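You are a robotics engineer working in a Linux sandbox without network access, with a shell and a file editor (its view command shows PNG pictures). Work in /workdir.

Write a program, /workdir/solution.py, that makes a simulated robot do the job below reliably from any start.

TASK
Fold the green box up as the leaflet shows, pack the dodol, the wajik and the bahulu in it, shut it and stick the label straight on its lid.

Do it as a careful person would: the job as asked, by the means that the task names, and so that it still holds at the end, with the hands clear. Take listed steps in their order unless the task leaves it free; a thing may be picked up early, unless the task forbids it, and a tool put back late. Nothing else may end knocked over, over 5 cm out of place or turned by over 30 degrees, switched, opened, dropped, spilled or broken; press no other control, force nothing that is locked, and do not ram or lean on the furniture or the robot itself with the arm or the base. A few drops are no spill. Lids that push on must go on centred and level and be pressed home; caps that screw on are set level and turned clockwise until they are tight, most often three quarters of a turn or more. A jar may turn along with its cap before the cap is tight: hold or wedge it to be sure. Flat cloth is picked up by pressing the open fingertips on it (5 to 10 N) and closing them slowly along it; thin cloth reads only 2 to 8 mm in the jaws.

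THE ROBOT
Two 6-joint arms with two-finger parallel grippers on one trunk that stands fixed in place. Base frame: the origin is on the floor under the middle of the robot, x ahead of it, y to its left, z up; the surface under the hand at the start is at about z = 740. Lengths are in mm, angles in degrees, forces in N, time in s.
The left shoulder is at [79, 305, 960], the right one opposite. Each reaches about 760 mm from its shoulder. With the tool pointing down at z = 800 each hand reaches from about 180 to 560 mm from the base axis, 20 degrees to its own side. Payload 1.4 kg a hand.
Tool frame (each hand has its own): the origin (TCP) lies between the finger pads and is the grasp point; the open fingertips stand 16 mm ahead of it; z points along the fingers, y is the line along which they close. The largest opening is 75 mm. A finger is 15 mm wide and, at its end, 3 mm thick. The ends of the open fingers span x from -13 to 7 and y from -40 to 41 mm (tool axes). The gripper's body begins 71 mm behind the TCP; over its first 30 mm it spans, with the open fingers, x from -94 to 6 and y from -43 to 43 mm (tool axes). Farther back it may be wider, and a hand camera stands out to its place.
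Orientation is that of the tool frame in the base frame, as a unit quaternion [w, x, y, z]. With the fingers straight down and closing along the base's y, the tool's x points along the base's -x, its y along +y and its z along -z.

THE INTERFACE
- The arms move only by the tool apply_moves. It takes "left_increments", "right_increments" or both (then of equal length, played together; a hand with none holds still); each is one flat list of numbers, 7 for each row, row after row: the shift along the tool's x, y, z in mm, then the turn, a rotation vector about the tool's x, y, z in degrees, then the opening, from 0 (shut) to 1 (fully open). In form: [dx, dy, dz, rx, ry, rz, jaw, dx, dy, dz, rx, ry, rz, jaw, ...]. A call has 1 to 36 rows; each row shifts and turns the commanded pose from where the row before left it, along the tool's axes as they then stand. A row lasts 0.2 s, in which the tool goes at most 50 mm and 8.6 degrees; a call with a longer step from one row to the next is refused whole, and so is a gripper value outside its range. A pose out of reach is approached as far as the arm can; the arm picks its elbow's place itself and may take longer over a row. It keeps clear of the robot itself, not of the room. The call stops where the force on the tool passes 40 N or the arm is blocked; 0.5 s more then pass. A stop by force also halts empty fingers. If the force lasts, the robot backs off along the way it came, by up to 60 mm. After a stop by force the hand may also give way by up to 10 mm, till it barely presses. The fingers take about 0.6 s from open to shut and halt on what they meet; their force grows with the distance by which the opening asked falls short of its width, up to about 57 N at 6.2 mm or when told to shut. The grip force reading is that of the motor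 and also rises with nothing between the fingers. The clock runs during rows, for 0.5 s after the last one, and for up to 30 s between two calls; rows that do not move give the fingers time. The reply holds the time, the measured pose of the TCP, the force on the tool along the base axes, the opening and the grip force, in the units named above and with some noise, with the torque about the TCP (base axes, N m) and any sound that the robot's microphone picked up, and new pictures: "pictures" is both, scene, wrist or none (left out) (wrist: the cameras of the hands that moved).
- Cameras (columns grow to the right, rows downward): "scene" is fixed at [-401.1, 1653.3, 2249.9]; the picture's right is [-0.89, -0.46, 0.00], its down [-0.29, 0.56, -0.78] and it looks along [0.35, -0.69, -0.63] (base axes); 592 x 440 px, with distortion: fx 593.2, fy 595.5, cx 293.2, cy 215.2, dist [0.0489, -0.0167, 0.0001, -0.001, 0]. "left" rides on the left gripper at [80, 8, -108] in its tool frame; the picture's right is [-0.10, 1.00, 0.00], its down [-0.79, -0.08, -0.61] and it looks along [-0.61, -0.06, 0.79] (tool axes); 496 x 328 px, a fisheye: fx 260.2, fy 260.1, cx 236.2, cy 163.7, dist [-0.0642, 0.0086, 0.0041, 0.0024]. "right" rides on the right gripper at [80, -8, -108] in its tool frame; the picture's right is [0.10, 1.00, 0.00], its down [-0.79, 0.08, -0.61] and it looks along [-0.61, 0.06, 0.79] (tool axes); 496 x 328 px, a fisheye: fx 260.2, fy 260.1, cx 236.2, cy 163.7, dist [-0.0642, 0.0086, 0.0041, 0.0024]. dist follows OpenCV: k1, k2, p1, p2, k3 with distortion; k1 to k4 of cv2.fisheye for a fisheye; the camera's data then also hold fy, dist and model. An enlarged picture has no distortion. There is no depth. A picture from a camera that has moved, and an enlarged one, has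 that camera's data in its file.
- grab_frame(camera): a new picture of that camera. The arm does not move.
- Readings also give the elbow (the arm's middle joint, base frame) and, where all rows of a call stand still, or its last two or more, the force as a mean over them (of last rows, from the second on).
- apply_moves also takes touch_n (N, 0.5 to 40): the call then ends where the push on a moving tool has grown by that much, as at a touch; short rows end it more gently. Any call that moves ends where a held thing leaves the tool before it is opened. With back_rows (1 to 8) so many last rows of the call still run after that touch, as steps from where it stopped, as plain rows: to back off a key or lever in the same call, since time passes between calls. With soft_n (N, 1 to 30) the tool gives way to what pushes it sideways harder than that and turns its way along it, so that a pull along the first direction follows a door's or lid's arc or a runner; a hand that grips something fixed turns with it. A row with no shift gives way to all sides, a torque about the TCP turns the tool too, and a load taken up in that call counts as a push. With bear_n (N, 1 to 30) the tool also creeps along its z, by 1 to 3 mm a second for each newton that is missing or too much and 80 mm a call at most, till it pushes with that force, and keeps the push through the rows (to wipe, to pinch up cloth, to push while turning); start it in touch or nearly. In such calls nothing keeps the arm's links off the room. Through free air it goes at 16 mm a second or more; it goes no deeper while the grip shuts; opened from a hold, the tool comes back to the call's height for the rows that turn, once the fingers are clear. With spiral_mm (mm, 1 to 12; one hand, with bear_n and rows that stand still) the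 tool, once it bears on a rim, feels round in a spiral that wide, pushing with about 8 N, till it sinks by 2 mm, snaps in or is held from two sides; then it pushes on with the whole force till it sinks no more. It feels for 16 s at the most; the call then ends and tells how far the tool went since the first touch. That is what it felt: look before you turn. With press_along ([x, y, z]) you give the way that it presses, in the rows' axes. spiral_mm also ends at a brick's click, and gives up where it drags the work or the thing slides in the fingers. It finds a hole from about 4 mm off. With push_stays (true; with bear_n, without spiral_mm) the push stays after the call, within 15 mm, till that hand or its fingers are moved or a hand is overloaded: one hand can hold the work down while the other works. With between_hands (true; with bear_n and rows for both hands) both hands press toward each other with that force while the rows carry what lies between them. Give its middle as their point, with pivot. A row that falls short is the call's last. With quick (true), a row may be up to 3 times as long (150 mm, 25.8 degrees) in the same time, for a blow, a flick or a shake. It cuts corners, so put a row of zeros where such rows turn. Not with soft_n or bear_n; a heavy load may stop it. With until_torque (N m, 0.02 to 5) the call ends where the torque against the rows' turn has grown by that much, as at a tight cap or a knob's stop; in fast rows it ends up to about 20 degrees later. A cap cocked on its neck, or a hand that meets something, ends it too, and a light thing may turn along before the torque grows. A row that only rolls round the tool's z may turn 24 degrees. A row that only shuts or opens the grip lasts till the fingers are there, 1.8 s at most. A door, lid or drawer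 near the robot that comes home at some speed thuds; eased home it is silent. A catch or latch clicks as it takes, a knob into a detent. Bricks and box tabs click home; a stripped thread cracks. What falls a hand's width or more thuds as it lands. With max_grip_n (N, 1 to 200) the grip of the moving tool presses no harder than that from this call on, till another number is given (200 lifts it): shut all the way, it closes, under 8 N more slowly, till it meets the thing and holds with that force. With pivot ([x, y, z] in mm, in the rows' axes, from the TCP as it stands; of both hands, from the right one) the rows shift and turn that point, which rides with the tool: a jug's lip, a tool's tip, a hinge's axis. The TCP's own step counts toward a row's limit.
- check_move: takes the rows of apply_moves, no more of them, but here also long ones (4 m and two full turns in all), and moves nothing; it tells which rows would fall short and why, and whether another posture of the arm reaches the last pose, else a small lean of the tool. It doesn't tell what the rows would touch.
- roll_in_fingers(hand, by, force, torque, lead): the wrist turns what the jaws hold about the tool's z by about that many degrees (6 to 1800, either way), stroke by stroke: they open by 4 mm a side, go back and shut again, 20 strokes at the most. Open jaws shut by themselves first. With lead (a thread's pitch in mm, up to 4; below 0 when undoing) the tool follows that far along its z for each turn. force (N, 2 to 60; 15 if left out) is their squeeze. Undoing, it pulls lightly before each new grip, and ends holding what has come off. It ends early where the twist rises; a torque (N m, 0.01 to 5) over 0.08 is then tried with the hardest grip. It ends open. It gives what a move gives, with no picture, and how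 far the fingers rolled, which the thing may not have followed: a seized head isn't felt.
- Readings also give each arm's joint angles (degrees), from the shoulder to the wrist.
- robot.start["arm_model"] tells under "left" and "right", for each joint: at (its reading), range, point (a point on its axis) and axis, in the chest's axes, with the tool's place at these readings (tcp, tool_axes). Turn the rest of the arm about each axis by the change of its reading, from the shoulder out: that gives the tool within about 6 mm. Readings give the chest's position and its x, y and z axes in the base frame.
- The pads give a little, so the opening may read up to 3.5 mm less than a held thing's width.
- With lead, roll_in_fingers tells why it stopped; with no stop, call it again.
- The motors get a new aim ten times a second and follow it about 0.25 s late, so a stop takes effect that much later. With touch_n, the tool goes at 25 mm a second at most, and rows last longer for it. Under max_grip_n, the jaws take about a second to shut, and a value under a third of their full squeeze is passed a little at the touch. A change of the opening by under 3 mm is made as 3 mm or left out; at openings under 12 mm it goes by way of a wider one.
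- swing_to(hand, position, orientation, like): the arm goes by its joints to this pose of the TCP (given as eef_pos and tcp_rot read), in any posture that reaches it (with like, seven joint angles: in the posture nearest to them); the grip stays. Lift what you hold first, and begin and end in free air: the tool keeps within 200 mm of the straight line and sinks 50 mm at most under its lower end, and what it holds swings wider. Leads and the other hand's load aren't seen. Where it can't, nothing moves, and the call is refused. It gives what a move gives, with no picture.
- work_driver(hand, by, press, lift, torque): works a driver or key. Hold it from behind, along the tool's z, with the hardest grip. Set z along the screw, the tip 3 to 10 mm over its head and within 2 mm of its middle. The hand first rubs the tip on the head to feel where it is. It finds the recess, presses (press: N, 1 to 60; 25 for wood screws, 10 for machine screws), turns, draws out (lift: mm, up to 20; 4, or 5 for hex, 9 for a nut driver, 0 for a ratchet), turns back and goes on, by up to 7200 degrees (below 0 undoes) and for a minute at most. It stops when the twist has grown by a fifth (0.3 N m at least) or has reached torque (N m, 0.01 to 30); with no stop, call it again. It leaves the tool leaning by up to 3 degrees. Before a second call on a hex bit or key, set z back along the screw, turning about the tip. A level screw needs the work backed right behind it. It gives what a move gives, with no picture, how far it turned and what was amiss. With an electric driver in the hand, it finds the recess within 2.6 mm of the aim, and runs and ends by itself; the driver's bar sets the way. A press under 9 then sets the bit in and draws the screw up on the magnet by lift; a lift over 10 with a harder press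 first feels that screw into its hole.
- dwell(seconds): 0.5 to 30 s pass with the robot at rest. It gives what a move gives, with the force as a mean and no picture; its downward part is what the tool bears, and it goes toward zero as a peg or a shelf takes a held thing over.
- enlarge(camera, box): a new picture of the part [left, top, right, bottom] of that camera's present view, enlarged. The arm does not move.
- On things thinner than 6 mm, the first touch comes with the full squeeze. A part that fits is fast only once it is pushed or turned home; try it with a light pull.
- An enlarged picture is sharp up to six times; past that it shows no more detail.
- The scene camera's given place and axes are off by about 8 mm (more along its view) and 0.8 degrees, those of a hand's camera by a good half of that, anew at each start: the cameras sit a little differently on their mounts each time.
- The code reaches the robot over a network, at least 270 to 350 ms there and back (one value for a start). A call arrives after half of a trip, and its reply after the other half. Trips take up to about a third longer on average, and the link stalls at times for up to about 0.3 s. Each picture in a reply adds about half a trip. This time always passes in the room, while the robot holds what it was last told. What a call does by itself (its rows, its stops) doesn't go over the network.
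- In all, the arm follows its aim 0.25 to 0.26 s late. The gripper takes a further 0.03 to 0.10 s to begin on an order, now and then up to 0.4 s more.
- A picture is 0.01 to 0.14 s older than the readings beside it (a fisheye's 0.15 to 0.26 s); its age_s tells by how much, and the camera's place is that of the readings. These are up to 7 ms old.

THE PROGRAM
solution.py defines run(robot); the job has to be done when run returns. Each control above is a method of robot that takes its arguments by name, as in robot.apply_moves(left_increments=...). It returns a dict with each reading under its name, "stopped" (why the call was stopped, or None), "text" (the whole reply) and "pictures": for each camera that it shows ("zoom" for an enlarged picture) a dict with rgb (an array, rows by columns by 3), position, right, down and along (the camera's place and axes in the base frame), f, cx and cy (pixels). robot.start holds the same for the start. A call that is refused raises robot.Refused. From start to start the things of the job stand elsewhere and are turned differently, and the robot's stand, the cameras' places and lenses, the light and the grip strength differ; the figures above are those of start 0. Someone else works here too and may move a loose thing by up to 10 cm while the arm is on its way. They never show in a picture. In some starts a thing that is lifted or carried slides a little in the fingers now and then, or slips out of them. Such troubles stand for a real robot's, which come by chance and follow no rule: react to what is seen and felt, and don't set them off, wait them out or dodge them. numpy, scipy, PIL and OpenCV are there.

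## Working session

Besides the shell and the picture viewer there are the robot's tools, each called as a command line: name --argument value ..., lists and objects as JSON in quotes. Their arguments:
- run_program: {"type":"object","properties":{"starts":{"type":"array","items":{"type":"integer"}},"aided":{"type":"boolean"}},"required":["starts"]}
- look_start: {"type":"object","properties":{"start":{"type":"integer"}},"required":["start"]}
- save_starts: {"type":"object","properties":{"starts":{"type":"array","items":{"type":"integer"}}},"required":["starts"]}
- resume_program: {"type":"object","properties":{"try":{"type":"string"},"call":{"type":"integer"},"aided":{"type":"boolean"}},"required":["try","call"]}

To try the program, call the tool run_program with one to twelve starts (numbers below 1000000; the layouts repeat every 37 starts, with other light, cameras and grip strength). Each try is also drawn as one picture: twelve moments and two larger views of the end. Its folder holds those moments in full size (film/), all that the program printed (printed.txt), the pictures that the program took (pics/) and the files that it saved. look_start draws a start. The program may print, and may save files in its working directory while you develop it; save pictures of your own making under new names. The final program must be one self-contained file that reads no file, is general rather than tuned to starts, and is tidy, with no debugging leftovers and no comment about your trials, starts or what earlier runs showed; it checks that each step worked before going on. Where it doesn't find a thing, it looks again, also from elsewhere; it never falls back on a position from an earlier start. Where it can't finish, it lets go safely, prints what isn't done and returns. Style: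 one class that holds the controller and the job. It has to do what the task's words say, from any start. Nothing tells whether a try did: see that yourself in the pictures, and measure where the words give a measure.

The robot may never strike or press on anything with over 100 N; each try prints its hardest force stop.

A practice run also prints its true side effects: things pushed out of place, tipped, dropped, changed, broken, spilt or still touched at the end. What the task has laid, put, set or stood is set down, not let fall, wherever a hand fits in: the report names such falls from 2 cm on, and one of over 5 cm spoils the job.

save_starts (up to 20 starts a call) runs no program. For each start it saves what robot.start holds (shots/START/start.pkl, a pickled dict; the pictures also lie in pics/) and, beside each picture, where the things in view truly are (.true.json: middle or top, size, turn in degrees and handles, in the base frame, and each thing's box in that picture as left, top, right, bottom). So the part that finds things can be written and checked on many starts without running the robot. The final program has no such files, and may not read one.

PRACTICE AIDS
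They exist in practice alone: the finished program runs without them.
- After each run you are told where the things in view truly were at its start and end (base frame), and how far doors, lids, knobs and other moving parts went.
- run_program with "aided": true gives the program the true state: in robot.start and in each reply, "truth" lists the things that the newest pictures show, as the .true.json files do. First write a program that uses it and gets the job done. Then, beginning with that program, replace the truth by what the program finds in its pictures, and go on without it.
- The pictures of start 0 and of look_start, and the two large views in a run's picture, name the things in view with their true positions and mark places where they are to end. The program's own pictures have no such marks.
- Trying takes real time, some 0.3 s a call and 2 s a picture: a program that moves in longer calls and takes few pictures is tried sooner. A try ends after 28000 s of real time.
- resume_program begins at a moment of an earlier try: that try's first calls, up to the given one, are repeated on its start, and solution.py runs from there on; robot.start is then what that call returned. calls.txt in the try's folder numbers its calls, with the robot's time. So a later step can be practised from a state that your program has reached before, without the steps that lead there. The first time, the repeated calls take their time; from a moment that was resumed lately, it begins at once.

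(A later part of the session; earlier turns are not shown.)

```bash
cd /workdir && cat sim/sim.py sim/par.py sim/go.py sim/film.py
```

```text
"""My own rough stand-in for the robot, for catching logic errors. Units inside MuJoCo: m."""
import glob, json, pickle, os, sys, time
import mujoco as mj
exec(''.join(open(f).read() for f in sorted(glob.glob('/workdir/src/[0-2]*.py'))))
from scipy.spatial import ConvexHull
def S(v): return ' '.join('%.6g' % x for x in np.ravel(v))
def PQ(M): q = Rotation.from_matrix(M[:3, :3]).as_quat(); return f'pos="{S(M[:3, 3] / 1e3)}" quat="{S(q[[3, 0, 1, 2]])}"'
def cube(lo, hi): return np.array([(x, y, z) for x in (lo[0], hi[0]) for y in (lo[1], hi[1]) for z in (lo[2], hi[2])], float)
def prism(o, z0, z1): return np.array([(*p, z) for p in o for z in (z0, z1)], float)
TN = lambda n: 'green box ' + {'front': 'front wall', 'back': 'back wall', 'tuck': 'tuck flap'}.get(n, n.replace('inner', 'inner wall').replace('outer', 'outer wall').replace('top', 'wall top').replace('wing', 'lid wing'))
exec(open('/workdir/sim/par.py').read())
class Refused(Exception): pass
class Robot:
    Refused = Refused
    def __init__(s, start):
        n = start % 37; s.rng = R = np.random.default_rng(start)
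        s.st0 = st = pickle.load(open(f'/workdir/shots/{n}/start.pkl', 'rb')); s.P = P = Packer(SimpleNamespace(start=st))
        T = {t['name']: t for f in glob.glob(f'/workdir/shots/{n}/pics/*.true.json') for t in json.load(open(f))['things']}
        s.meshes, s.polys, s.warned = [], [], {}
        def geom(body, name, V, rgb, mu=.5, mass=None, ct=(1, 1), extra=''):
            V = np.array(V, float); H = ConvexHull(V); k = len(s.meshes); s.meshes.append(f'<mesh name="m{k}" vertex="{S(V[H.vertices] / 1e3)}"/>')
            if rgb is not None:
                for eq in np.unique(H.equations.round(4), axis=0):
                    F = V[abs(V @ eq[:3] + eq[3]) < .06]; c = F.mean(0); u = unit(F[0] - c); F = F[np.argsort(np.arctan2((F - c) @ np.cross(eq[:3], u), (F - c) @ u))]
                    s.polys.append((body, F, eq[:3], np.array(rgb, float)))
            lo, hi = V.min(0), V.max(0); isbox = abs(H.volume - np.prod(hi - lo)) < 1e-3 * H.volume
            shape = f'type="box" pos="{S((lo + hi) / 2e3)}" size="{S((hi - lo) / 2e3)}"' if isbox else f'type="mesh" mesh="m{k}"'
            return f'<geom name="{name}#{k}" {shape} friction="{mu} .005 .0001" mass="{mass if mass is not None else H.volume * 1e-9 * CARD_DENSITY}" contype="{ct[0]}" conaffinity="{ct[1]}" {extra}/>'
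        X_ = '<geom name="table#" type="plane" pos="0 0 .74" size="2 2 .1" friction=".55 .005 .0001" contype="1" conaffinity="7"/>'
        s.polys.append(('world', cube((120, -900, 740), (1000, 900, 740))[[0, 2, 6, 4]], Z, np.array((165, 165, 170.))))
        X_ += geom('world', 'plate', cube(PLATE[0], PLATE[1]), (45, 45, 50), ct=(1, 7))
        lab = T.get('label', dict(centre=[400, -380, 815], yaw=-90)); s.label0 = L = planar(*lab['centre'][:2], lab['yaw'], 815)
        s.feeder = F = L @ shift(FEEDER_OFF)
        for V, rgb in FEEDER: X_ += geom('world', 'feeder', carry(F, V), rgb, ct=(1, 7))
        s.leaflet = LF = planar(*LEAFLETS.get(n, (720, 0, 0)))
        for V, rgb in LEAFLET: X_ += geom('world', 'leaflet', carry(LF, V), rgb, ct=(1, 7))
        s.err, act, eq = {}, '', ''
        for h in HANDS:
            a = P.arms[h]; s.err[h] = e = R.normal(0, 1, 24) * np.r_[[2.2] * 6, .5, .5, .5, 10, 10, 3, .3, .3, .3, 3, 2.5, 5, [0] * 6] + ARM_MEAN
            X_ += f'<body {PQ(P.base(a, e))}>'
            for i in range(6):
                X_ += f'<body name="{h}{i}" gravcomp="1"><inertial pos="{S(a.points[min(i + 1, 5)] / 1e3)}" mass="{(.3, .6, .6, .3, .2, .5)[i]}" diaginertia=".002 .002 .002"/><joint name="{h}{i}" pos="{S(a.points[i] / 1e3)}" axis="{S(a.axes[i])}" damping="{(6, 6, 5, .7, .7, .6)[i]}" armature="{(.03, .03, .03, .005, .005, .005)[i]}" frictionloss="{DEAD_BAND[i] / SOFTNESS[i] * R.uniform(.8, 1.25)}" solimpfriction=".99 .999 .001"/>'
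                act += f'<position name="{h}{i}" joint="{h}{i}" kp="{np.degrees(1 / (SOFTNESS[i] * R.uniform(.96, 1.04) + GIVE[i]))}"/>'
            X_ += f'<body name="{h}" {PQ(a.tool)} gravcomp="1">'; D = (38, 38, 42); c = (2, 1 + 4)
            X_ += geom(h, h + ' palm', cube((-94, -43, -108), (6, 43, -86)), D, mass=.1, ct=c) + geom(h, h + ' motor', prism([(-44 + 28.5 * cos(k), 28.5 * sin(k)) for k in range(0, 360, 45)], -211, -108), D, mass=.1, ct=c)
            X_ += geom(h, h + ' camera', cube((74, 8 * SIDE[h] - 11, -147), (97, 8 * SIDE[h] + 11, -125)), None, mass=.02, ct=c) + geom(h, h + ' stalk', cube((-20, -4, -146), (80, 4, -138)), None, mass=.02, ct=c)
            for sg in (1, -1):
                b = f'{h}f{sg}'; m = np.array((1, sg, 1))
                X_ += f'<body name="{b}" gravcomp="1"><joint name="{b}" type="slide" axis="0 {sg} 0" range="-.001 .0375" damping="60" armature=".5"/>'
                lv = lambda z, x, t: [(u, v, z) for u in (x, 6.3) for v in (.3, t)]
                X_ += geom(b, h + ' finger', np.array(lv(0, -7, 2.7) + lv(-28, -28, 7)) * m, D, MU_FINGER, .02, c, 'priority="1"') + geom(b, h + ' finger', np.array(lv(-28, -28, 7) + lv(-74, -62, 24.5)) * m, D, MU_FINGER, .02, c, 'priority="1"')
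                X_ += geom(b, h + ' pad', np.array([(u, v, z) for z, x in ((-.5, -6.5), (-PAD, -6.5 - .7 * PAD)) for u in (x, 6) for v in (0, 1)]) * m, None, MU_PAD, .005, c, 'priority="2" condim="4"') + '</body>'
            X_ += '</body>' * 8; eq += f'<joint joint1="{h}f1" joint2="{h}f-1" solref=".004 1" solimp=".99 .999 .001"/>'
            act += f'<position name="{h}jaw" joint="{h}f1" kp="36000" forcerange="-114 114"/>'
        G = (38, 98, 62)
        def panel(name):
            p = P.panels[name]; o = p.outline; x = f'<body name="{name}">' if p.parent else f'<body name="floor" {PQ(planar(*T["green box"]["centre"][:2], T["green box"]["yaw"]))}><freejoint/>'
            if p.parent:
                x += f'<joint name="{name}" pos="{S(p.hinge / 1e3)}" axis="{S(p.axis)}" range="{LIMITS[0]} {LIMITS[1]}" damping=".002" armature="2e-5" stiffness=".1" solreflimit=".004 1"/>'
            if name == 'front': parts = [cube((-97, -117.3, 0), (-11, -54.1, 3)), cube((11, -117.3, 0), (97, -54.1, 3)), cube((-11, -107, 0), (11, -54.1, 3))]
            elif name == 'floor': parts = [cube((-98.3, -54.1, 0), (98.3, 54.1, 3))]
            elif 'inner' in name: parts = [prism(np.clip(o, -INNER_END, INNER_END), 0, 3)]
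            else: parts = [prism(o, 0, 3)]
            x += ''.join(geom(name, name, V, G, MU_CARD, ct=(4, 7)) for V in parts)
            if name == 'floor':
                for sx in (1, -1):
                    for sy in (1, -1): s.polys.append((name, np.c_[np.array(SLOT[:4]) * (sx, sy), [3.05] * 4], Z, np.array((110, 112, 115.))))
            if 'inner' in name:
                for sy in (1, -1): s.polys += [(name, np.array([(x_ * p.way[0], y * sy, z) for x_, y in ((INNER_END, 18.5), (232, 18.5), (232, 38.5), (INNER_END, 38.5))]), Z * np.sign(z - 1), np.array(G, float)) for z in (0, 3)]
            return x + ''.join(panel(k) for k, v in P.panels.items() if v.parent == name) + '</body>'
        X_ += panel('floor')
        for i, (k, rgb, m) in enumerate((('dodol', (70, 42, 28), .08), ('wajik', (205, 165, 60), .07), ('bahulu', (150, 35, 45), .02))):
            t = T.get(k, dict(centre=[300 + 110 * i, 480], yaw=40 * i))
            X_ += f'<body name="{k}" {PQ(planar(*t["centre"][:2], t["yaw"], 749.1))}><freejoint/>' + geom(k, k, cube((-23, -42.5, -9), (23, 42.5, 9)), rgb, .6, m, (4, 7)) + '</body>'
            s.polys.append((k, cube((-17, -19, 9.1), (17, 19, 9.1))[[0, 2, 6, 4]], Z, np.array((215, 212, 200.))))
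        X_ += f'<body name="label" {PQ(L)}><freejoint/><inertial pos="0 0 0" mass=".002" diaginertia="1e-5 1e-5 1e-5"/>' + geom('label', 'label', cube((-30, -40, 0.1), (30, 40, .7)), (225, 220, 205), .8, .002, (4, 3)) + '</body>'
        eq += '<weld name="feed" body1="label" solref=".02 1"/><weld name="stick" body1="lid" body2="label" active="false"/>'
        for h in HANDS: eq += f'<connect name="{h} tab" body1="{h} inner" body2="floor" anchor="0 0 0" active="false" solref=".005 1"/>'
        s.m = m = mj.MjModel.from_xml_string(f'<mujoco><compiler angle="degree" autolimits="true"/><option timestep=".002" integrator="implicitfast" cone="elliptic" impratio="{IMPRATIO}"><flag multiccd="enable"/></option><default><geom solref=".005 1" solimp=".95 .99 .001"/></default><asset>{"".join(s.meshes)}</asset><worldbody>{X_}</worldbody><equality>{eq}</equality><actuator>{act}</actuator></mujoco>')
        s.d = d = mj.MjData(m); s.ja = {h: np.array([m.joint(f'{h}{i}').qposadr[0] for i in range(6)]) for h in HANDS}
        s.cn = list(P.panels)[1:]; s.cj = np.array([m.joint(k).id for k in s.cn]); s.ca = m.jnt_qposadr[s.cj]
        s.clen = np.array([norm(P.panels[k].outline[0] - P.panels[k].outline[-1]) for k in s.cn]) * R.uniform(.85, 1.2); s.rest = np.zeros(len(s.cn)); s.peak = np.zeros(len(s.cn))
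        s.cmd, s.aim, s.jaw, s.grip, s.jawnow, s.hist, s.sounds, s.frames = {}, {}, dict.fromkeys(HANDS, 1.), dict.fromkeys(HANDS, 57.), dict.fromkeys(HANDS, 1.), [], [], []
        for h in HANDS:
            s.cmd[h] = P.read_pose(h) @ shift(0, 0, -TIP); s.aim[h] = q = P.joints(h); d.qpos[s.ja[h]] = np.radians(q - P.arms[h].at + s.offset(h, q))
            for sg in (1, -1): d.joint(f'{h}f{sg}').qpos = .0375
        s.rays = {}; s.gname = [m.geom(i).name.split('#')[0] for i in range(m.ngeom)]; s.pinch = {}; s.cpu = time.process_time(); s.calls = 0; s.hooks = []
        s.idle(.5); s.start = dict(s.reply(HANDS), arm_model=st['arm_model']); s.start['pictures']['scene'] = st['pictures']['scene']
    def __getstate__(s): return {k: v for k, v in s.__dict__.items() if k not in ('P', 'rays', 'frames')}
    def __setstate__(s, v): s.__dict__.update(v); s.P = Packer(SimpleNamespace(start=s.st0)); s.rays = {}; s.frames = []; s.cpu = time.process_time()
    def offset(s, h, q): return s.err[h][:6] + s.err[h][18:] * s.P.torques(s.P.arms[h], q)
    def q(s, h): q = np.degrees(s.d.qpos[s.ja[h]]) + s.P.arms[h].at; i = s.m.actuator(h + '0').id; return q - s.offset(h, q - s.err[h][:6]) + GIVE * s.d.actuator_force[i:i + 6]
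    def B(s, name): b = s.d.body(name); return pose(b.xmat.reshape(3, 3), b.xpos * 1e3)
    def warn(s, k, v=0):
        if v >= s.warned.get(k, -1) * 1.5 + .5 or k not in s.warned: s.warned[k] = v; print(f'   SIM t={s.d.time:.1f} call {s.calls}: {k} {v:.1f}', file=s.log if hasattr(s, 'log') else sys.stdout)
    def force(s, h):
        F = np.zeros(3); f = np.zeros(6)
        for i, c in enumerate(s.d.contact):
            a, b = (s.gname[g] for g in c.geom); pa, pb = (x.split()[0] == h and x.split()[-1] in ('finger', 'pad', 'palm', 'motor', 'camera', 'stalk') for x in (a, b))
            if pa == pb: continue
            mj.mj_contactForce(s.m, s.d, i, f); F += c.frame.reshape(3, 3).T @ f[:3] * (1 if pb else -1); own, oth = (b, a) if pb else (a, b)
            if f[0] > .2 and (own.split()[-1] not in ('finger', 'pad') or oth in ('plate', 'feeder', 'leaflet')): s.warn(f'{own} touches {oth}', f[0])
        return F
    def tick(s):
        m, d = s.m, s.d; s.hist = (s.hist + [dict(s.aim)])[-9:]
        for h in HANDS:
            q = s.hist[0][h]; i = m.actuator(h + '0').id; d.ctrl[i:i + 6] = np.radians(q - s.P.arms[h].at + s.offset(h, q))
            s.jawnow[h] += np.clip(s.jaw[h] - s.jawnow[h], -1, 1).clip(*np.array((-1, 1)) * .02 / (.6 if s.grip[h] > 50 else 1)); w = d.joint(h + 'f1').qpos[0]
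            d.ctrl[i + 6] = max(s.jawnow[h] * .0375 - (.0032 if s.jawnow[h] < .005 else 0), w - 2 * s.grip[h] / 36000 - .0001); s.jawnow[h] = max(s.jawnow[h], w / .0375 - .1) if w > .0035 else s.jawnow[h]
        crease(s, np.degrees(d.qpos[s.ca]), .02); extras(s)
        mj.mj_step(m, d, 10)
    def idle(s, t):
        for _ in range(int(t / .02 + .5)): s.tick()
    def lag(s): t = time.process_time() - s.cpu; s.calls += 1; s.idle(.16 + min(t, 2)); [f(s) for f in s.hooks]
    def apply_moves(s, left_increments=None, right_increments=None, max_grip_n=None, pictures=None, touch_n=None, quick=False):
        rows = {h: np.reshape(r, (-1, 7)) for h, r in zip(HANDS, (left_increments, right_increments)) if r is not None}; s.lag(); stopped = None; more = {}
        for h, r in rows.items():
            if len(r) > 36 or norm(r[:, :3]).max() > 50 * (1 + 2 * quick) or norm(r[:, 3:6]).max() > 8.6 * (1 + 2 * quick) or r[:, 6].min() < 0 or r[:, 6].max() > 1: raise Refused('bad rows')
            if max_grip_n: s.grip[h] = min(max_grip_n, 57)
        F0 = {h: s.force(h) for h in rows}
        for i in range(len(r)):
            a0, a1 = dict(s.aim), {}
            for h, r in rows.items():
                s.cmd[h] = s.cmd[h] @ motion(r[i, [3, 4, 5, 0, 1, 2]]); a1[h], spare = s.P.solve(s.P.arms[h], s.cmd[h] @ shift(0, 0, TIP)); s.jaw[h] = r[i, 6]
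                if spare < -3: s.warn(h + ' out of reach', -spare)
            for h in rows:
                c, rad = s.P.balls(h, a1[h], s.jaw[h] * 75); o = OTHER[h]; c2, r2 = s.P.balls(o, a1.get(o, s.aim[o]), s.jaw[o] * 75)
                g = (box_distance(c, *PLATE) - rad).min(), (norm(c[:, None] - c2) - rad[:, None] - r2).min()
                if g[0] < 20: s.warn(h + ' near plate', 20 - g[0])
                if g[1] < 22: s.warn('arms near', 22 - g[1])
            n = 10 if not touch_n else max(10, int(max(norm(r[i, :3]) for r in rows.values()) * 2))
            for k in range(n):
                for h in rows: s.aim[h] = a0[h] + (a1[h] - a0[h]) * (k + 1) / n
                s.tick()
            F = {h: s.force(h) for h in rows}
            if any(norm(F[h]) > 40 or (touch_n and norm(F[h] - F0[h]) > touch_n) for h in rows):
                stopped = 'force'
                for h in rows: s.aim[h] = s.q(h); s.cmd[h] = s.P.chain(s.P.arms[h], s.aim[h])[0] @ shift(0, 0, -TIP)
                break
        s.idle(.66); return s.reply(list(rows) if pictures in ('wrist', 'both') else (), stopped)
    def dwell(s, seconds): s.lag(); s.idle(seconds); return s.reply(())
    def grab_frame(s, camera): s.lag(); r = s.reply([camera]); s.idle(.3); s.cpu = time.process_time(); return r
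    def reply(s, cams, stopped=None):
        r = {'stopped': stopped, 't': round(s.d.time, 1), 'chest position': [0, 0, 960.], 'pictures': {}, 'text': ''}
        for h in HANDS:
            M = s.P.chain(s.P.arms[h], s.q(h))[0]; q = Rotation.from_matrix(M[:3, :3]).as_quat(); w = s.d.joint(h + 'f1').qpos[0] * 2e3
            r.update({h + '_eef_pos': carry(M, (0, 0, -TIP)).round(1).tolist(), h + '_tcp_rot': q[[3, 0, 1, 2]].round(3).tolist(), h + '_wrist_force': (s.force(h) + s.rng.normal(0, 1, 3)).round(1).tolist(), h + '_grip_width': round(max(w, 0), 1), h + '_gripper_force': abs(s.d.actuator(h + 'jaw').force[0]) / 2})
            if h in cams:
                c = dict(s.st0['pictures'][h]); E = M @ s.P.arms[h].mount; c.update(position=E[:3, 3], right=E[:3, 0], down=E[:3, 1], along=E[:3, 2])
                c['rgb'] = s.render(s.B(h) @ s.P.arms[h].mount @ motion(s.err[h][12:18]), c, h); r['pictures'][h] = c
        if s.sounds: r['sound'] = ', '.join(s.sounds); s.sounds = []
        r['truth'] = [dict(name=TN(k), now=v) for k, v in zip(s.cn, np.degrees(s.d.qpos[s.ca]))]
        for k in ('floor', 'dodol', 'wajik', 'bahulu', 'label'):
            M = s.B(k); r['truth'].append(dict(name='green box' if k == 'floor' else k, centre=(M[:3, 3] + Z * 1.5 * (k == 'floor')).tolist(), yaw=heading(M), tilt=round(np.degrees(np.arccos(min(1, M[2, 2]))))))
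        if getattr(s, 'film', False): s.frames.append((s.calls, s.d.qpos.copy()))
        s.cpu = time.process_time(); return r
    def render(s, E, cam, key, size=(496, 328), over=2):
        w, h = size[0] * over, size[1] * over
        if key not in s.rays:
            uv = (np.stack(np.meshgrid(np.arange(w), np.arange(h)), -1) + .5) / over - .5; p = (uv - (cam['cx'], cam['cy'])) / (cam['f'], cam.get('fy', cam['f'])); r = norm(p) + 1e-9
            if cam.get('model') == 'fisheye':
                t = np.linspace(0, 1.6, 400); k = cam['dist']; t = np.interp(r, t * (1 + t**2 * (k[0] + t**2 * (k[1] + t**2 * (k[2] + t**2 * k[3])))), t)
            else: t = np.arctan(r)
            s.rays[key] = np.dstack([p * (np.sin(t) / r)[..., None], np.cos(t)]).astype(np.float32)
        rays = s.rays[key]; img = np.full((h, w, 3), 90, np.uint8); zb = np.full((h, w), 1e9, np.float32); Ei = inv(E); Ms = {}
        for body, F, n, rgb in s.polys:
            if body not in Ms: Ms[body] = s.B(body)
            M = Ei @ Ms[body]; V = F @ M[:3, :3].T + M[:3, 3]; nc = M[:3, :3] @ n; dd = nc @ V[0]
            if dd >= 0 or V[:, 2].max() < 5: continue
            V2 = np.roll(V, -1, 0); x0, y0, x1, y1 = 0, 0, w, h
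            if V[:, 2].min() > 5:
                px = (project(cam, V + (V2 - V) * np.linspace(0, 1, 7)[:, None, None]).reshape(-1, 2) + .5) * over
                (x0, y0), (x1, y1) = np.clip(px.min(0) - 4, 0, (w, h)).astype(int), np.clip(px.max(0) + 5, 0, (w, h)).astype(int)
                if x1 <= x0 or y1 <= y0: continue
            N = np.cross(V, V2); N *= np.sign(N @ V.mean(0))[:, None]; D = rays[y0:y1, x0:x1] @ np.c_[nc, N.T].astype(np.float32)
            t = np.float32(dd) / np.minimum(D[..., 0], -1e-6); ok = t < zb[y0:y1, x0:x1]
            for k in range(1, D.shape[2]): ok &= D[..., k] >= 0
            nw = Ms[body][:3, :3] @ n; zb[y0:y1, x0:x1][ok] = t[ok]; img[y0:y1, x0:x1][ok] = np.clip(rgb * (.62 + .3 * max(0, nw @ unit((.3, .2, .9))) + .12 * abs(nw @ unit((-.6, .7, .2)))), 0, 255)
        img = cv2.resize(img, size, interpolation=cv2.INTER_AREA).astype(np.float32)
        return np.clip(cv2.GaussianBlur(img, (0, 0), .6) + s.rng.normal(0, 2, img.shape), 0, 255).astype(np.uint8)
    def snap(s, frm=(-120, 420, 330), size=(420, 320), f=480):
        c = s.B('floor')[:3, 3] + (0, 0, 60); al = unit(-np.array(frm, float)); rt = unit(np.cross(al, Z))
        return s.render(pose(np.c_[rt, np.cross(al, rt), al], c + frm), dict(f=f, cx=size[0] / 2, cy=size[1] / 2), ('s', size, f), size, 1)
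CARD_DENSITY, MU_CARD, MU_FINGER, MU_PAD, PAD, IMPRATIO, LIMITS, INNER_END = 190, .5, .55, 1.0, 30, 10, (-20, 140), 227.5
FEEDER_OFF = (-42.5, 0, -75)
FEEDER = [(cube((-60, -59, 0), (55, 59, 74.9)), (50, 52, 58))]
LEAFLETS = {}
LEAFLET = [(carry(swing(np.zeros(3), Y, 25.), cube((0, -150, 0), (4, 150, 220))), (200, 200, 195))]
def crease(s, a, dt):
    s.peak = np.maximum(s.peak, a); my = .085 / 111 * s.clen
    s.rest = np.minimum(np.maximum(s.rest, .6 * (a - 15)), a + 14)
    s.rest += np.maximum(.68 * (a - 12) - s.rest, 0) * dt / 15
    s.m.qpos_spring[s.ca] = np.radians(s.rest); s.m.jnt_stiffness[s.cj] = my / np.radians(np.maximum(s.peak - .6 * (s.peak - 15), 15) * .9)
def extras(s): pass
"""go.py start [file]: runs a program on my stand-in, in sim/out/run_startN"""
import sys, os, time
os.environ['OPENBLAS_NUM_THREADS'] = '1'; sys.path.insert(0, '/workdir/sim'); import sim, pickle
n = int(sys.argv[1]); src = open(sys.argv[2] if len(sys.argv) > 2 else '/workdir/solution.py').read()
d = f'/workdir/sim/out/run_start{n}'; os.makedirs(d, exist_ok=True); os.chdir(d); open('prog.py', 'w').write(src); sys.path.insert(0, d)
t = time.time(); import prog; r = sim.Robot(n); r.film = True
if hasattr(prog, 'OUT'): r.log = prog.OUT
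try: prog.run(r)
finally: pickle.dump(r.frames, open('frames.pkl', 'wb')); print(n, 'robot', round(r.d.time), 's; real', round(time.time() - t), 's; calls', r.calls)
"""film.py start calls [fx,fy,fz] [f]"""
import sys, pickle; sys.path.insert(0, '/workdir/sim'); from sim import *
n = int(sys.argv[1]); r = Robot(n); F = dict(pickle.load(open(f'/workdir/sim/out/run_start{n}/frames.pkl', 'rb'))); ims = []
frm = eval(sys.argv[3]) if len(sys.argv) > 3 else (330, 330, 300)
for c in eval(sys.argv[2]):
    r.d.qpos[:] = F[c]; mj.mj_forward(r.m, r.d); im = r.snap(frm, f=float(sys.argv[4]) if len(sys.argv) > 4 else 480).copy(); cv2.putText(im, str(c), (4, 16), 0, .55, (255, 255, 0), 1); ims.append(im)
while len(ims) % 3: ims.append(ims[0] * 0)
cv2.imwrite('/workdir/v/f.png', np.vstack([np.hstack(ims[i:i + 3]) for i in range(0, len(ims), 3)])[..., ::-1])
```

```bash
cd /workdir && cat ex/x1.py | head -60; cat lay.py; cat shots/0/pics/*scene.true.json | head -c 3500; nproc; free -g
```

```text
LEVER = {'front': (63.2, (-70, -45, 45, 70)), 'tuck': (58.2, (-50, 0, 50))}
for h_ in HANDS:
    s_ = SIDE[h_]
    LEVER.update({h_ + ' inner': (64, (0,)), h_ + ' front ear': (52, (-82 * s_,)), h_ + ' back ear': (52, (82 * s_,)), h_ + ' wing': (56.5, (181 * s_,))})
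def best(p, options, solids=()):
    out = None
    for o in options:
        q, spare = p.motor_angles(o.hand, p.box @ np.array(o.poses))
        if spare.min() < 1: continue
        o.score = min(p.room(o.hand, q, o.jaw, None, solids).min(), spare.min() * 3, 15) - o.cost
        if out is None or o.score > out.score: out = o
    if out is None or out.score + out.cost < 0: raise Snag('no option')
    return out
def lever_options(p, name, top, back):
    P = p.panels[name]; L, spots = LEVER[name]
    for h in HANDS:
        for s in spots:
            for flip in (1, -1):
                for lean in (0, 12, -12, 24, -24):
                    A = P.hinge + P.axis * s - P.way * back + Z * HALF_CARD
                    x = P.axis * flip; along = -Z * cos(lean) + x * sin(lean); sg = np.sign(np.cross(-Z, x) @ P.way); cx = -6.5 * np.sign(lean)
                    f = lambda a, w, up=0, A=A, x=x, along=along, sg=sg, cx=cx: shift(0, 0, up) @ swing(A, P.axis, a) @ hand_pose(A, along, x, (cx, -sg * w / 2, 0))
                    yield SimpleNamespace(hand=h, f=f, sg=sg, cx=cx, L=L + back, jaw=OPEN, cost=abs(lean) / 4, poses=[f(-3, 75, 55), f(-3, 75), f(top / 2, L), f(top, L)], info=(s, flip, lean))
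def lever(p, name, press, grip, top=46, back=5, quick=False):
    o = best(p, lever_options(p, name, top, back)); h = o.hand
    p.park(OTHER[h]); p.travel(h, p.box @ o.poses[0], OPEN); p.look(h); B = p.box; f = lambda *a: B @ o.f(*a)
    p.move({h: f(-3, 75, 10)}, 20); p.settle(h); p.state(f'lever {name} {h} {o.info} press {press} grip {grip}', h)
    p.move({h: [to(f(-3, 75), force=-Z * 3, at=(o.cx, -o.sg * 18, 0), rows=2), to(rows=2), to(force=-Z * press, rows=3)]})
    p.move({h: to(f(-3, o.L), jaw=0, rows=5)}, max_grip_n=grip); p.state('shut', h)
    p.move({h: [to(f(top, o.L), at=(o.cx, -o.sg * o.L / 2, 0))]}); p.state('up', h)
    p.move({h: [to(f(top, 75), jaw=OPEN, rows=3), f(top / 2, 75), to(force=(0, 0, 0)), f(10, 75, 60)]}, max_grip_n=200); p.state('rel', h)
    p.touched = True; p.cheat(); p.look(h, {name: 10})
    return p.angles[name]
def pinch_options(p, name, spots, top, grab, moves=()):
    P = p.panels[name]
    for h in HANDS:
        for s in spots:
            for flip in (1, -1):
                for lean in (0, 15, -15, 30, -30):
                    x = P.axis * flip; along = -P.way * cos(lean) + x * sin(lean)
                    G = hand_pose(P.hinge + P.axis * s + P.way * 32, along, x)
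                    f = lambda a, off=0, up=0, G=G: swing(P.hinge, P.axis, a) @ shift(-Z * off + P.way * up) @ G
                    yield SimpleNamespace(hand=h, f=f, jaw=OPEN, cost=abs(lean) / 6, poses=[f(grab, 8, 50), f(grab, 8), f(90), f(top)], info=(s, flip, lean))
def pinch(p, name, spots, top, grip=20):
    grab = min(p.angles[name] + 36, 90)
    o = best(p, pinch_options(p, name, spots, top, grab)); h = o.hand
    p.park(OTHER[h]); p.travel(h, p.box @ o.poses[0], OPEN); p.look(h, {name: 5}); B = p.box
    p.move({h: B @ o.f(grab, 8)}, 15); p.state(f'pinch {name} {h} {o.info}', h)
    p.move({h: to(B @ o.f(grab), jaw=0, rows=5)}, max_grip_n=grip); p.state('shut', h)
    o.a = grab
    return o
def fold_to(p, o, a, B=None):
    B = p.box if B is None else B
    p.move({o.hand: [to(B @ o.f(k), force=-Z * 2) for k in np.linspace(o.a, a, int(abs(a - o.a) / 7) + 2)[1:]]}); o.a = a; p.state(f'fold {a}', o.hand)
def let_go(p, o, B=None):
    B = p.box if B is None else B
    p.move({o.hand: [to(jaw=OPEN, rows=3, force=(0, 0, 0)), B @ o.f(o.a, 0, 60)]}, max_grip_n=200); p.state('free', o.hand); p.touched = True; p.cheat()
def holder(p, h, q2, jaw2, spots, solids):
    G = []
import glob, json, pickle, sys
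exec(''.join(open(f).read() for f in sorted(glob.glob('/workdir/src/[0-2]*.py'))))
ims=[]
for n in eval(sys.argv[1]):
    st=pickle.load(open(f'shots/{n}/start.pkl','rb')); P=Packer(SimpleNamespace(start=st)); c=st['pictures']['scene']
    T={t['name']:t for f in glob.glob(f'shots/{n}/pics/*.true.json') for t in json.load(open(f))['things']}
    cell=3.4
    g=np.stack(np.meshgrid(np.arange(950,0,-cell),np.arange(650,-650,-cell),[740.],indexing='ij'),-1)[:,:,0]
    px=project(c,carry(inv(camera_pose(c)),g)).astype(np.float32); im=cv2.remap(c['rgb'],px[...,0],px[...,1],cv2.INTER_LINEAR).copy()
    def poly(p,col): cv2.polylines(im,[np.c_[(650-p[:,1])/cell,(950-p[:,0])/cell].round().astype(np.int32)],True,col,1)
    B=planar(*T['green box']['centre'][:2],T['green box']['yaw'])
    for p in P.panels.values(): poly(carry(B,np.c_[p.outline,0*p.outline[:,0]]),(0,255,0))
    R=np.array([(-1,-1,0),(1,-1,0),(1,1,0),(-1,1,0)])
    for k in ('dodol','wajik','bahulu','label'):
        if k in T: poly(carry(planar(*T[k]['centre'][:2],T[k]['yaw']),R*np.array(T[k]['size'])/2),(255,0,255))
    if 'label' in T: poly(carry(planar(*T['label']['centre'][:2],T['label']['yaw'])@shift(0,42.5,0),R*60),(255,255,0))
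    poly(np.array([(151,600,0),(151,-600,0)]),(255,0,0)); cv2.putText(im,str(n),(4,16),0,.6,(255,255,0),2); ims.append(im)
    print(n,np.round(c['position']),round(c['f']),c['rgb'].shape[:2],[k for k in T if not k.startswith('green')])
while len(ims)%4: ims.append(ims[0]*0)
cv2.imwrite('v/a.png',np.vstack([np.hstack(ims[i:i+4]) for i in range(0,len(ims),4)])[...,::-1])
{"time_s": 0.0, "things": [{"name": "green box", "centre": [363.0, 128.0, 741.0], "size": [196.0, 108.0, 3.0], "yaw": -136.0, "tilt": 0, "foot_top_z": [740.0, 743.0], "box": [266, 223, 322, 251]}, {"name": "dodol", "centre": [545.0, 493.0, 749.0], "size": [46.0, 85.0, 18.0], "yaw": -83.0, "tilt": 0, "foot_top_z": [740.0, 758.0], "box": [186, 272, 214, 291]}, {"name": "green box inside", "top": [366.0, 125.0, 743.0], "size": [152.0, 81.0], "yaw": -136.0}, {"name": "wajik", "centre": [359.0, 400.0, 749.0], "size": [46.0, 85.0, 18.0], "yaw": -155.0, "tilt": 0, "foot_top_z": [740.0, 758.0], "box": [252, 271, 267, 292]}, {"name": "bahulu", "centre": [269.0, 335.0, 749.0], "size": [46.0, 85.0, 18.0], "yaw": -15.0, "tilt": 0, "foot_top_z": [740.0, 758.0], "box": [278, 267, 303, 289]}, {"name": "label", "centre": [366.0, -204.0, 815.0], "size": [60.0, 80.0, 0.0], "yaw": -61.0, "tilt": 0, "foot_top_z": [815.0, 816.0]}, {"name": "green box right outer wall", "centre": [270.0, 37.0, 741.0], "moves": "turns", "axis": [-0.7, 0.72, 0.0], "pivot": [293.0, 59.0, 741.0], "now": -0.0, "shut_open": [90.0, 0.0], "box": [313, 219, 334, 241]}, {"name": "green box right wall top", "centre": [245.0, 13.0, 741.0], "moves": "turns", "axis": [-0.7, 0.72, 0.0], "pivot": [248.0, 15.0, 741.0], "now": 0.0, "shut_open": [90.0, 0.0]}, {"name": "green box right inner wall", "centre": [221.0, -11.0, 741.0], "handles": [[204.0, -28.0, 741.0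]], "moves": "turns", "axis": [-0.7, 0.72, 0.0], "pivot": [243.0, 10.0, 741.0], "now": 0.0, "shut_open": [90.0, 0.0]}, {"name": "green box right back ear", "centre": [337.0, -15.0, 741.0], "handles": [[321.0, -25.0, 741.0]], "moves": "turns", "axis": [-0.7, 0.72, 0.0], "pivot": [355.0, 0.0, 741.0], "now": 0.0, "shut_open": [90.0, 0.0], "box": [307, 213, 323, 223]}, {"name": "green box right front ear", "centre": [219.0, 105.0, 741.0], "handles": [[209.0, 90.0, 741.0]], "moves": "turns", "axis": [-0.7, 0.72, 0.0], "pivot": [235.0, 123.0, 741.0], "now": -0.0, "shut_open": [90.0, 0.0], "box": [322, 239, 335, 251]}, {"name": "green box left front ear", "centre": [390.0, 271.0, 741.0], "handles": [[405.0, 281.0, 741.0]], "moves": "turns", "axis": [0.7, -0.72, 0.0], "pivot": [371.0, 256.0, 741.0], "now": -0.0, "shut_open": [90.0, 0.0], "box": [261, 251, 278, 263]}, {"name": "green box right lid wing", "centre": [403.0, -71.0, 741.0], "handles": [[394.0, -94.0, 741.0]], "moves": "turns", "axis": [-0.7, 0.72, 0.0], "pivot": [418.0, -53.0, 741.0], "now": 0.0, "shut_open": [90.0, 0.0], "box": [298, 200, 314, 214]}, {"name": "green box back wall", "centre": [423.0, 66.0, 741.0], "moves": "turns", "axis": [-0.72, -0.7, 0.0], "pivot": [401.0, 89.0, 741.0], "now": -0.0, "shut_open": [90.0, 0.0], "box": [262, 214, 312, 232]}, {"name": "green box front wall", "centre": [304.0, 189.0, 741.0], "moves": "turns", "axis": [0.72, 0.7, 0.0], "pivot": [326.0, 166.0, 741.0], "now": 0.0, "shut_open": [90.0, 0.0], "box": [274, 241, 327, 263]}, {"name": "green box left wall top", "centre": [481.0, 243.0, 741.0], "moves": "turns", "axis": [0.7, -0.72, 0.0], "pivot": [479.0, 240.0, 741.0], "now": 0.0, "shut_open": [90.0, 0.0], "box": [248, 236, 256, 254]}]}2
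               total        used        free      shared  buff/cache   available
Mem:               3           0           3           0           0           3
Swap:              0           0           0
```

View /workdir/start0/pics/000_scene.png

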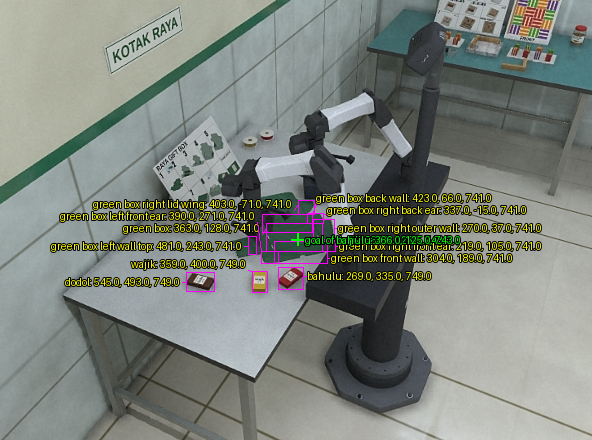

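```bash
cd /workdir && sed -n 60,130p ex/x1.py | cut -c1-260 | tail -42; cat runs/020_start9/out.txt | cut -c1-220 | head -70
```

```text
    views = {h: p.prepare(h, p.robot.start['pictures'][h]) for h in HANDS}
    for h in HANDS: say(p.fit_mount(views[h])); p.look(h, view=views[h])
    for h in HANDS: p.park(OTHER[h]); p.calibrate(h, 9); say(p.arms[h].learnt)
    for h, spot in (('right', (40, 0)), ('left', (-40, 0))):
        for x, al in (((0, -1, 0), (0, 0, -1)), ((1 * SIDE[h] * -1, .3, 0), (0, .35, -1))):
            G = p.box @ hand_pose((*spot, 3), al, x); p.park(OTHER[h]); p.travel(h, shift(0, 0, 30) @ G, 20); p.move({h: shift(0, 0, 8) @ G}, 15); p.look(h)
            for F in (4, 15, 28):
                p.move({h: to(G, force=-Z * F, rows=3)}); p.state(f'press {F}', h); keep = pickle.dumps((p.looks, p.box_places, p.doubt, {g: p.arms[g].learnt for g in HANDS})); p.look(h)
                p.looks, p.box_places, p.doubt, L = pickle.loads(keep)
                for g in HANDS: p.arms[g].learnt = L[g]
            p.move({h: [to(G, force=(0, 0, 0), rows=3), shift(0, 0, 40) @ G]})
    press, grip, back = [(15, 8, 5), (25, 10, 5), (28, 15, 5), (22, 6, 5), (25, 12, 9), (18, 11, 7)][k % 6]
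    for _ in range(3):
        if lever(p, 'left inner', press, grip, back=back) > 10: break
    o = pinch(p, 'left inner', (0,), 130); fold_to(p, o, 90)
    B = planar(p.box[0, 3] + 62, 10, -90); p.move({o.hand: [B @ o.f(90)]}, 8); p.state('moved', o.hand)
    p.box_places.append(np.array([B[0, 3], B[1, 3], -90])); p.adjust()
    try: fold_to(p, o, 130); fold_to(p, o, 140)
    except Snag as e: say(e)
    fold_to(p, o, 70); let_go(p, o); p.look(o.hand, {'left inner': 10, 'left top': 10})
    for _ in range(3):
        if lever(p, 'front', press, grip, top=42, back=back) > 10: break
    else: lever(p, 'front', 25, 13, top=42)
    a0 = p.angles['front']; o = best(p, [o for o in push_options(p, 'front', 63, (-40, 40), a0, 165) if o.info[0] * SIDE[o.hand] > 0]); h = o.hand; g = OTHER[h]
    H, r = holder(p, g, p.motor_angles(h, p.box @ np.array(o.poses))[0], 0, [(x, 35) for x in (-75, -55, 55, 75)], p.solids(angles={'front': 150}, but=[n for n in p.panels if 'front' not in n and 'left inner' != n]))
    say('push', h, o.info, 'hold', H[:3, 2:].T, r)
    p.park(g); p.travel(h, p.box @ o.poses[0], 0); p.look(h, {'front': 5}); B = p.box
    p.travel(g, B @ H @ shift(0, 0, -35), 0)
    p.move({g: [B @ H @ shift(0, 0, -8), to(B @ H, force=-Z * 3, rows=2), to(force=-Z * 22, rows=3)], h: B @ o.poses[1]}, 15); p.state('hold', h, g)
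    d = lambda a: B[:3, :3] @ (-Y * cos(a) + Z * sin(a))
    p.move({h: [to(B @ o.f(a0), force=-d(a0) * 2.5, rows=2), to(rows=1)] + [to(B @ o.f(a), force=-d(a) * 2.5 + d(a + 90) * 2) for a in np.linspace(a0, 70, 8)]}); p.state('70', h); cur = 70
    for top, F, hold in [[(110, 0, 0), (135, 0, 0), (150, 0, 0), (170, 0, 0), (170, 5, 0), (170, 5, 30)], [(170, 3, 10), (170, 3, 30), (170, 15, 10)], [(170, 3, 30), (170, 3, 60)], [(170, 3, 60), (170, 25, 5)], [(170, 3, 0), (170, 3, 120)], [(170, 3, 3)] * 5][
        p.move({h: [to(B @ o.f(a), force=d(a + 90) * 2.5) for a in np.linspace(cur, top, int((top - cur) / 8) + 2)] + [to(force=-Z * (F + 2), rows=2)]}); p.state(f'at {top} {F}', h)
        for _ in range(-(-hold // 30)): p.wait(min(hold, 30))
        if hold: p.state(f'held {hold}', h)
        cur = 45
        p.move({h: [to(force=(0, 0, 0))] + [B @ o.f(a) for a in np.linspace(top, cur, 10)]}); p.state('back', h)
    p.wait(5); p.state('5s'); p.wait(30); p.state('35s')
    p.move({g: [to(force=(0, 0, 0), rows=2), B @ H @ shift(0, 0, -50)], h: B @ o.f(cur, 50, 5)}); p.cheat(); p.touched = True; p.look(h, {'front': 10})
    for name in ('right inner', 'right back ear', 'left back ear', 'right wing'):
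        try: lever(p, name, press, grip, back=back)
        except Snag as e: say(name, e)
True
  look left [0] hits 366 0.94 misfit 0 place [330.9  18.  -86.7] NEW  0.3s
True
  look right [0] hits 367 0.89 misfit 1 place [318.1  17.6 -88.3]   0.1s
  look left [3] hits 313 0.94 misfit 0 place [320.7  13.9 -88.1]   0.1s
  look left [5] hits 305 0.88 misfit 1 place [318.1  16.1 -88.2]   0.1s
  look left [7] hits 156 0.85 misfit 6 place [318.   17.1 -88.3]   0.1s
  look left [9] hits 161 0.87 misfit 7 place [318.7  16.5 -88.3]   0.1s
  look left [11] hits 213 0.95 misfit 1 place [319.2  16.3 -88.4]   0.1s
  look left [13] hits 287 0.91 misfit 22 place [319.5  16.4 -88.3]   0.1s
  look left [15] hits 221 0.92 misfit 5 place [319.6  16.3 -88.4]   0.1s
  look left [17] hits 261 0.97 misfit 2 place [319.6  16.3 -88.3]   0.1s
  look left [19] hits 319 0.92 misfit 15 place [319.7  16.1 -88.4]   0.1s
[ 0.9  0.  -0.4 -4.8 -2.6 -1.   0.1 -0.5 -0.1 -5.7  3.7  0.3 -0.1  0.3  0.1  5.5  2.3  7.5  0.   0.  -0.1  0.5  0.7 -0. ]
  look right [22] hits 378 0.90 misfit 2 place [319.3  16.4 -88.3]   0.1s
  look right [24] hits 274 0.75 misfit 2 place [319.4  16.7 -88.3]   0.1s
  look right [26] hits 274 0.85 misfit 0 place [319.1  16.7 -88.4]   0.1s
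  look right [28] hits 315 0.92 misfit 5 place [319.1  16.7 -88.4]   0.1s
  look right [30] hits 207 0.92 misfit 2 place [319.3  16.8 -88.3]   0.1s
  look right [32] hits 213 0.96 misfit 3 place [319.4  16.7 -88.3]   0.1s
  look right [34] hits 211 0.87 misfit 13 place [319.4  16.5 -88.3]   0.1s
  look right [36] hits 319 0.90 misfit 2 place [319.   16.2 -88.4]   0.1s
  look right [38] hits 214 0.88 misfit 6 place [318.5  16.1 -88.5]   0.1s
[-1.7  1.2  0.2  2.1 -0.  -0.3  0.4 -1.2 -0.2  6.3 -4.3  0.3  0.  -0.2 -0.4  1.3 -0.4 -5.8  0.   0.  -0.1  0.6  1.3  0. ]
  look right [41] hits 218 0.85 misfit 4 place [318.4  16.  -88.5]   0.1s
[42] press 4 t=108.7 | r tip[42.8 -1.8  5.4] err[ 2.8 -2.   2.4] F[0.3 0.5 9.4] w20.2 B311,24,741,-86,0
  look right [43] hits 207 0.86 misfit 5 place [318.4  16.  -88.5]   0.1s
[44] press 15 t=110.7 | r tip[41.2 -1.6  6.8] err[ 1.3 -1.8  3.8] F[ 0.4  1.9 19.8] w20.3 B311,24,741,-86,0
  look right [45] hits 210 0.86 misfit 17 place [318.4  16.1 -88.5]   0.1s
[46] press 28 t=112.9 | r tip[41.7 -6.6  4.6] err[ 1.8 -6.7  1.6] F[-0.8  1.  31.5] w20.3 B311,24,741,-86,0
  look right [47] hits 211 0.87 misfit 29 place [318.2  16.  -88.5]   0.1s
  look right [51] hits 162 0.84 misfit 4 place [318.5  16.1 -88.5]   0.1s
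[52] press 4 t=122.6 | r tip[40.6 -1.   9.4] err[ 0.6 -0.9  6.4] F[ 1.1 -0.8 10.6] w20.2 B311,24,741,-86,0
  look right [53] hits 158 0.82 misfit 2 place [318.5  16.1 -88.5]   0.1s
[54] press 15 t=124.9 | r tip[38.5  1.  10.7] err[-1.6  1.1  7.7] F[ 0.5 -0.2 21.2] w19.8 B311,24,741,-86,0
  look right [55] hits 163 0.86 misfit 24 place [318.5  16.1 -88.5]   0.1s
[56] press 28 t=126.9 | r tip[39.6 -1.2  8.5] err[-0.4 -1.1  5.5] F[-1.3  0.  33.5] w19.4 B311,24,741,-86,0
  look right [57] hits 161 0.85 misfit 8 place [318.4  16.  -88.5]   0.1s
  look left [62] hits 201 0.89 misfit 5 place [318.5  16.2 -88.5]   0.1s
[63] press 4 t=141.0 | l tip[-40.5  -6.3   4.6] err[-0.6 -6.3  1.6] F[-1.6 -2.   8.6] w19.5 B311,24,741,-86,0
  look left [64] hits 193 0.89 misfit 1 place [318.6  16.2 -88.5]   0.1s
[65] press 15 t=143.2 | l tip[-40.2  -7.    7.1] err[-0.3 -7.   4.1] F[-2.3 -2.3 22.1] w19.4 B311,24,741,-86,0
  look left [66] hits 199 0.91 misfit 14 place [318.7  16.  -88.5]   0.1s
[67] press 28 t=145.3 | l tip[-42.2  -8.6   7.1] err[-2.3 -8.6  4.1] F[-2.6 -0.5 34.9] w19.4 B311,24,741,-86,0
  look left [68] hits 192 0.88 misfit 22 place [318.7  16.  -88.5]   0.1s
  look left [72] hits 160 0.92 misfit 1 place [318.6  16.2 -88.5]   0.1s
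[73] press 4 t=155.0 | l tip[-44.2  -2.    8.5] err[-4.2 -1.9  5.5] F[-0.1 -2.5 11.1] w19.4 B311,24,741,-86,0
  look left [74] hits 162 0.94 misfit 1 place [318.6  16.2 -88.5]   0.1s
[75] press 15 t=157.2 | l tip[-46.4   0.3  11.2] err[-6.4  0.4  8.2] F[-0.9 -3.4 28. ] w19.0 B311,24,741,-86,0
  look left [76] hits 161 0.93 misfit 26 place [318.8  16.  -88.5]   0.1s
[77] press 28 t=159.3 | l tip[-51.6  -0.8  10.7] err[-11.6  -0.8   7.7] F[-2.6 -2.  38.1] w18.6 B311,24,741,-86,0
  look left [78] hits 152 0.88 misfit 26 place [318.5  22.4 -88.2] NEW  0.1s
  look left [81] hits 191 0.91 misfit 8 place [318.6  16.2 -88.5]   0.1s
[84] lever left inner left (0, -1, 0) press 15 grip 8 t=170.2 | l tip[-200.3    1.3   12.9] err[0.3 1.3 1.8] F[-0.5 -1.  -1.3] w75.0 B311,24,742,-87,0
[86] shut t=174.5 | l tip[-199.1    4.9    5. ] err[-1.6  4.9  3.8] F[-2.1 -1.1 26.3] w69.3 B310,27,742,-87,0
[87] up t=176.8 | l tip[-191.3    1.2   31.2] err[-4.3  1.2  3.4] F[-1.6 -0.1 16.6] w57.0 B310,25,742,-87,0 liw=48.8
[88] rel t=179.7 | l tip[-200.1   -1.4   69.4] err[-0.1 -1.4 -0.1] F[ 1.   0.5 -1.4] w75.0 B309,25,742,-87,0 liw=20.2
  look left [89] hits 161 0.91 misfit 3 place [317.2  16.4 -88.4] NEW left inner=20.0(20.2) 0.1s
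  look left [91] hits 331 0.90 misfit 1 place [317.5  16.3 -88.5]  left inner=20.4(20.2) 0.1s
[92] pinch left inner left (0, -1, 0) t=185.0 | l tip[-194.3   -3.1   23.5] err[-1.7 -3.1 -0.1] F[-3.5 -0.6  7.7] w75.0 B309,25,742,-87,0 liw=20.2
[93] shut t=187.0 | l tip[-185.4   -1.9   27.4] err[ 0.6 -1.9 -0.6] F[-0.7 -0.1 -0.1] w43.0 B312,13,742,-87,0 liw=22.1 low=2.8 lwt=1.7
[94] fold 90 t=189.1 | l tip[-171.3    0.7   30.1] err[-3.2  0.7 -3.4] F[ 0.6 -0.7  0. ] w0.0 B318,-20,742,-85,0 liw=21.6 lwt=1.3
[95] moved t=191.8 | l tip[-163.    67.    28.4] err[-2.9  0.7 -5.1] F[-0.3 -1.3  0.3] w0.0 B318,-20,742,-85,0 liw=21.6 lwt=1.3
[96] fold 130 t=193.9 | l tip[-144.2    3.1   18. ] err[ 3.3  3.1 -8. ] F[-1.9 -1.8  0.9] w0.0 B318,-20,742,-85,0 liw=21.6 lwt=1.3
the left hand can't reach there
[97] fold 70 t=196.7 | l tip[-181.8   -0.8   26.5] err[-2.7 -0.8 -5.1] F[-0.  -0.1  0.2] w0.0 B318,-20,742,-85,0 liw=21.6 lwt=1.3
[98] free t=198.6 | l tip[-196.8    2.4   88.1] err[2.8 2.4 0.1] F[ 0.5  0.7 -1. ] w75.0 B318,-20,742,-85,0 liw=21.6 lwt=1.3
  look left [99] hits 244 0.95 misfit 2 place [324.4 -29.4 -87.3] NEW left inner=22.0(21.6) left top=0.6(1.3) 0.4s
  look left [101] hits 170 0.97 misfit 3 place [323.3 -29.2 -87.4]   0.1s
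[104] lever front left (-70, 1, -24) press 15 grip 8 t=207.4 | l tip[ 75.4 -87.1  12.5] err[-0.6 -0.4 -1.1] F[ 0.8 -0.5 -0.7] w75.0 B318,-20,742,-85,0 lwt=1.3
```

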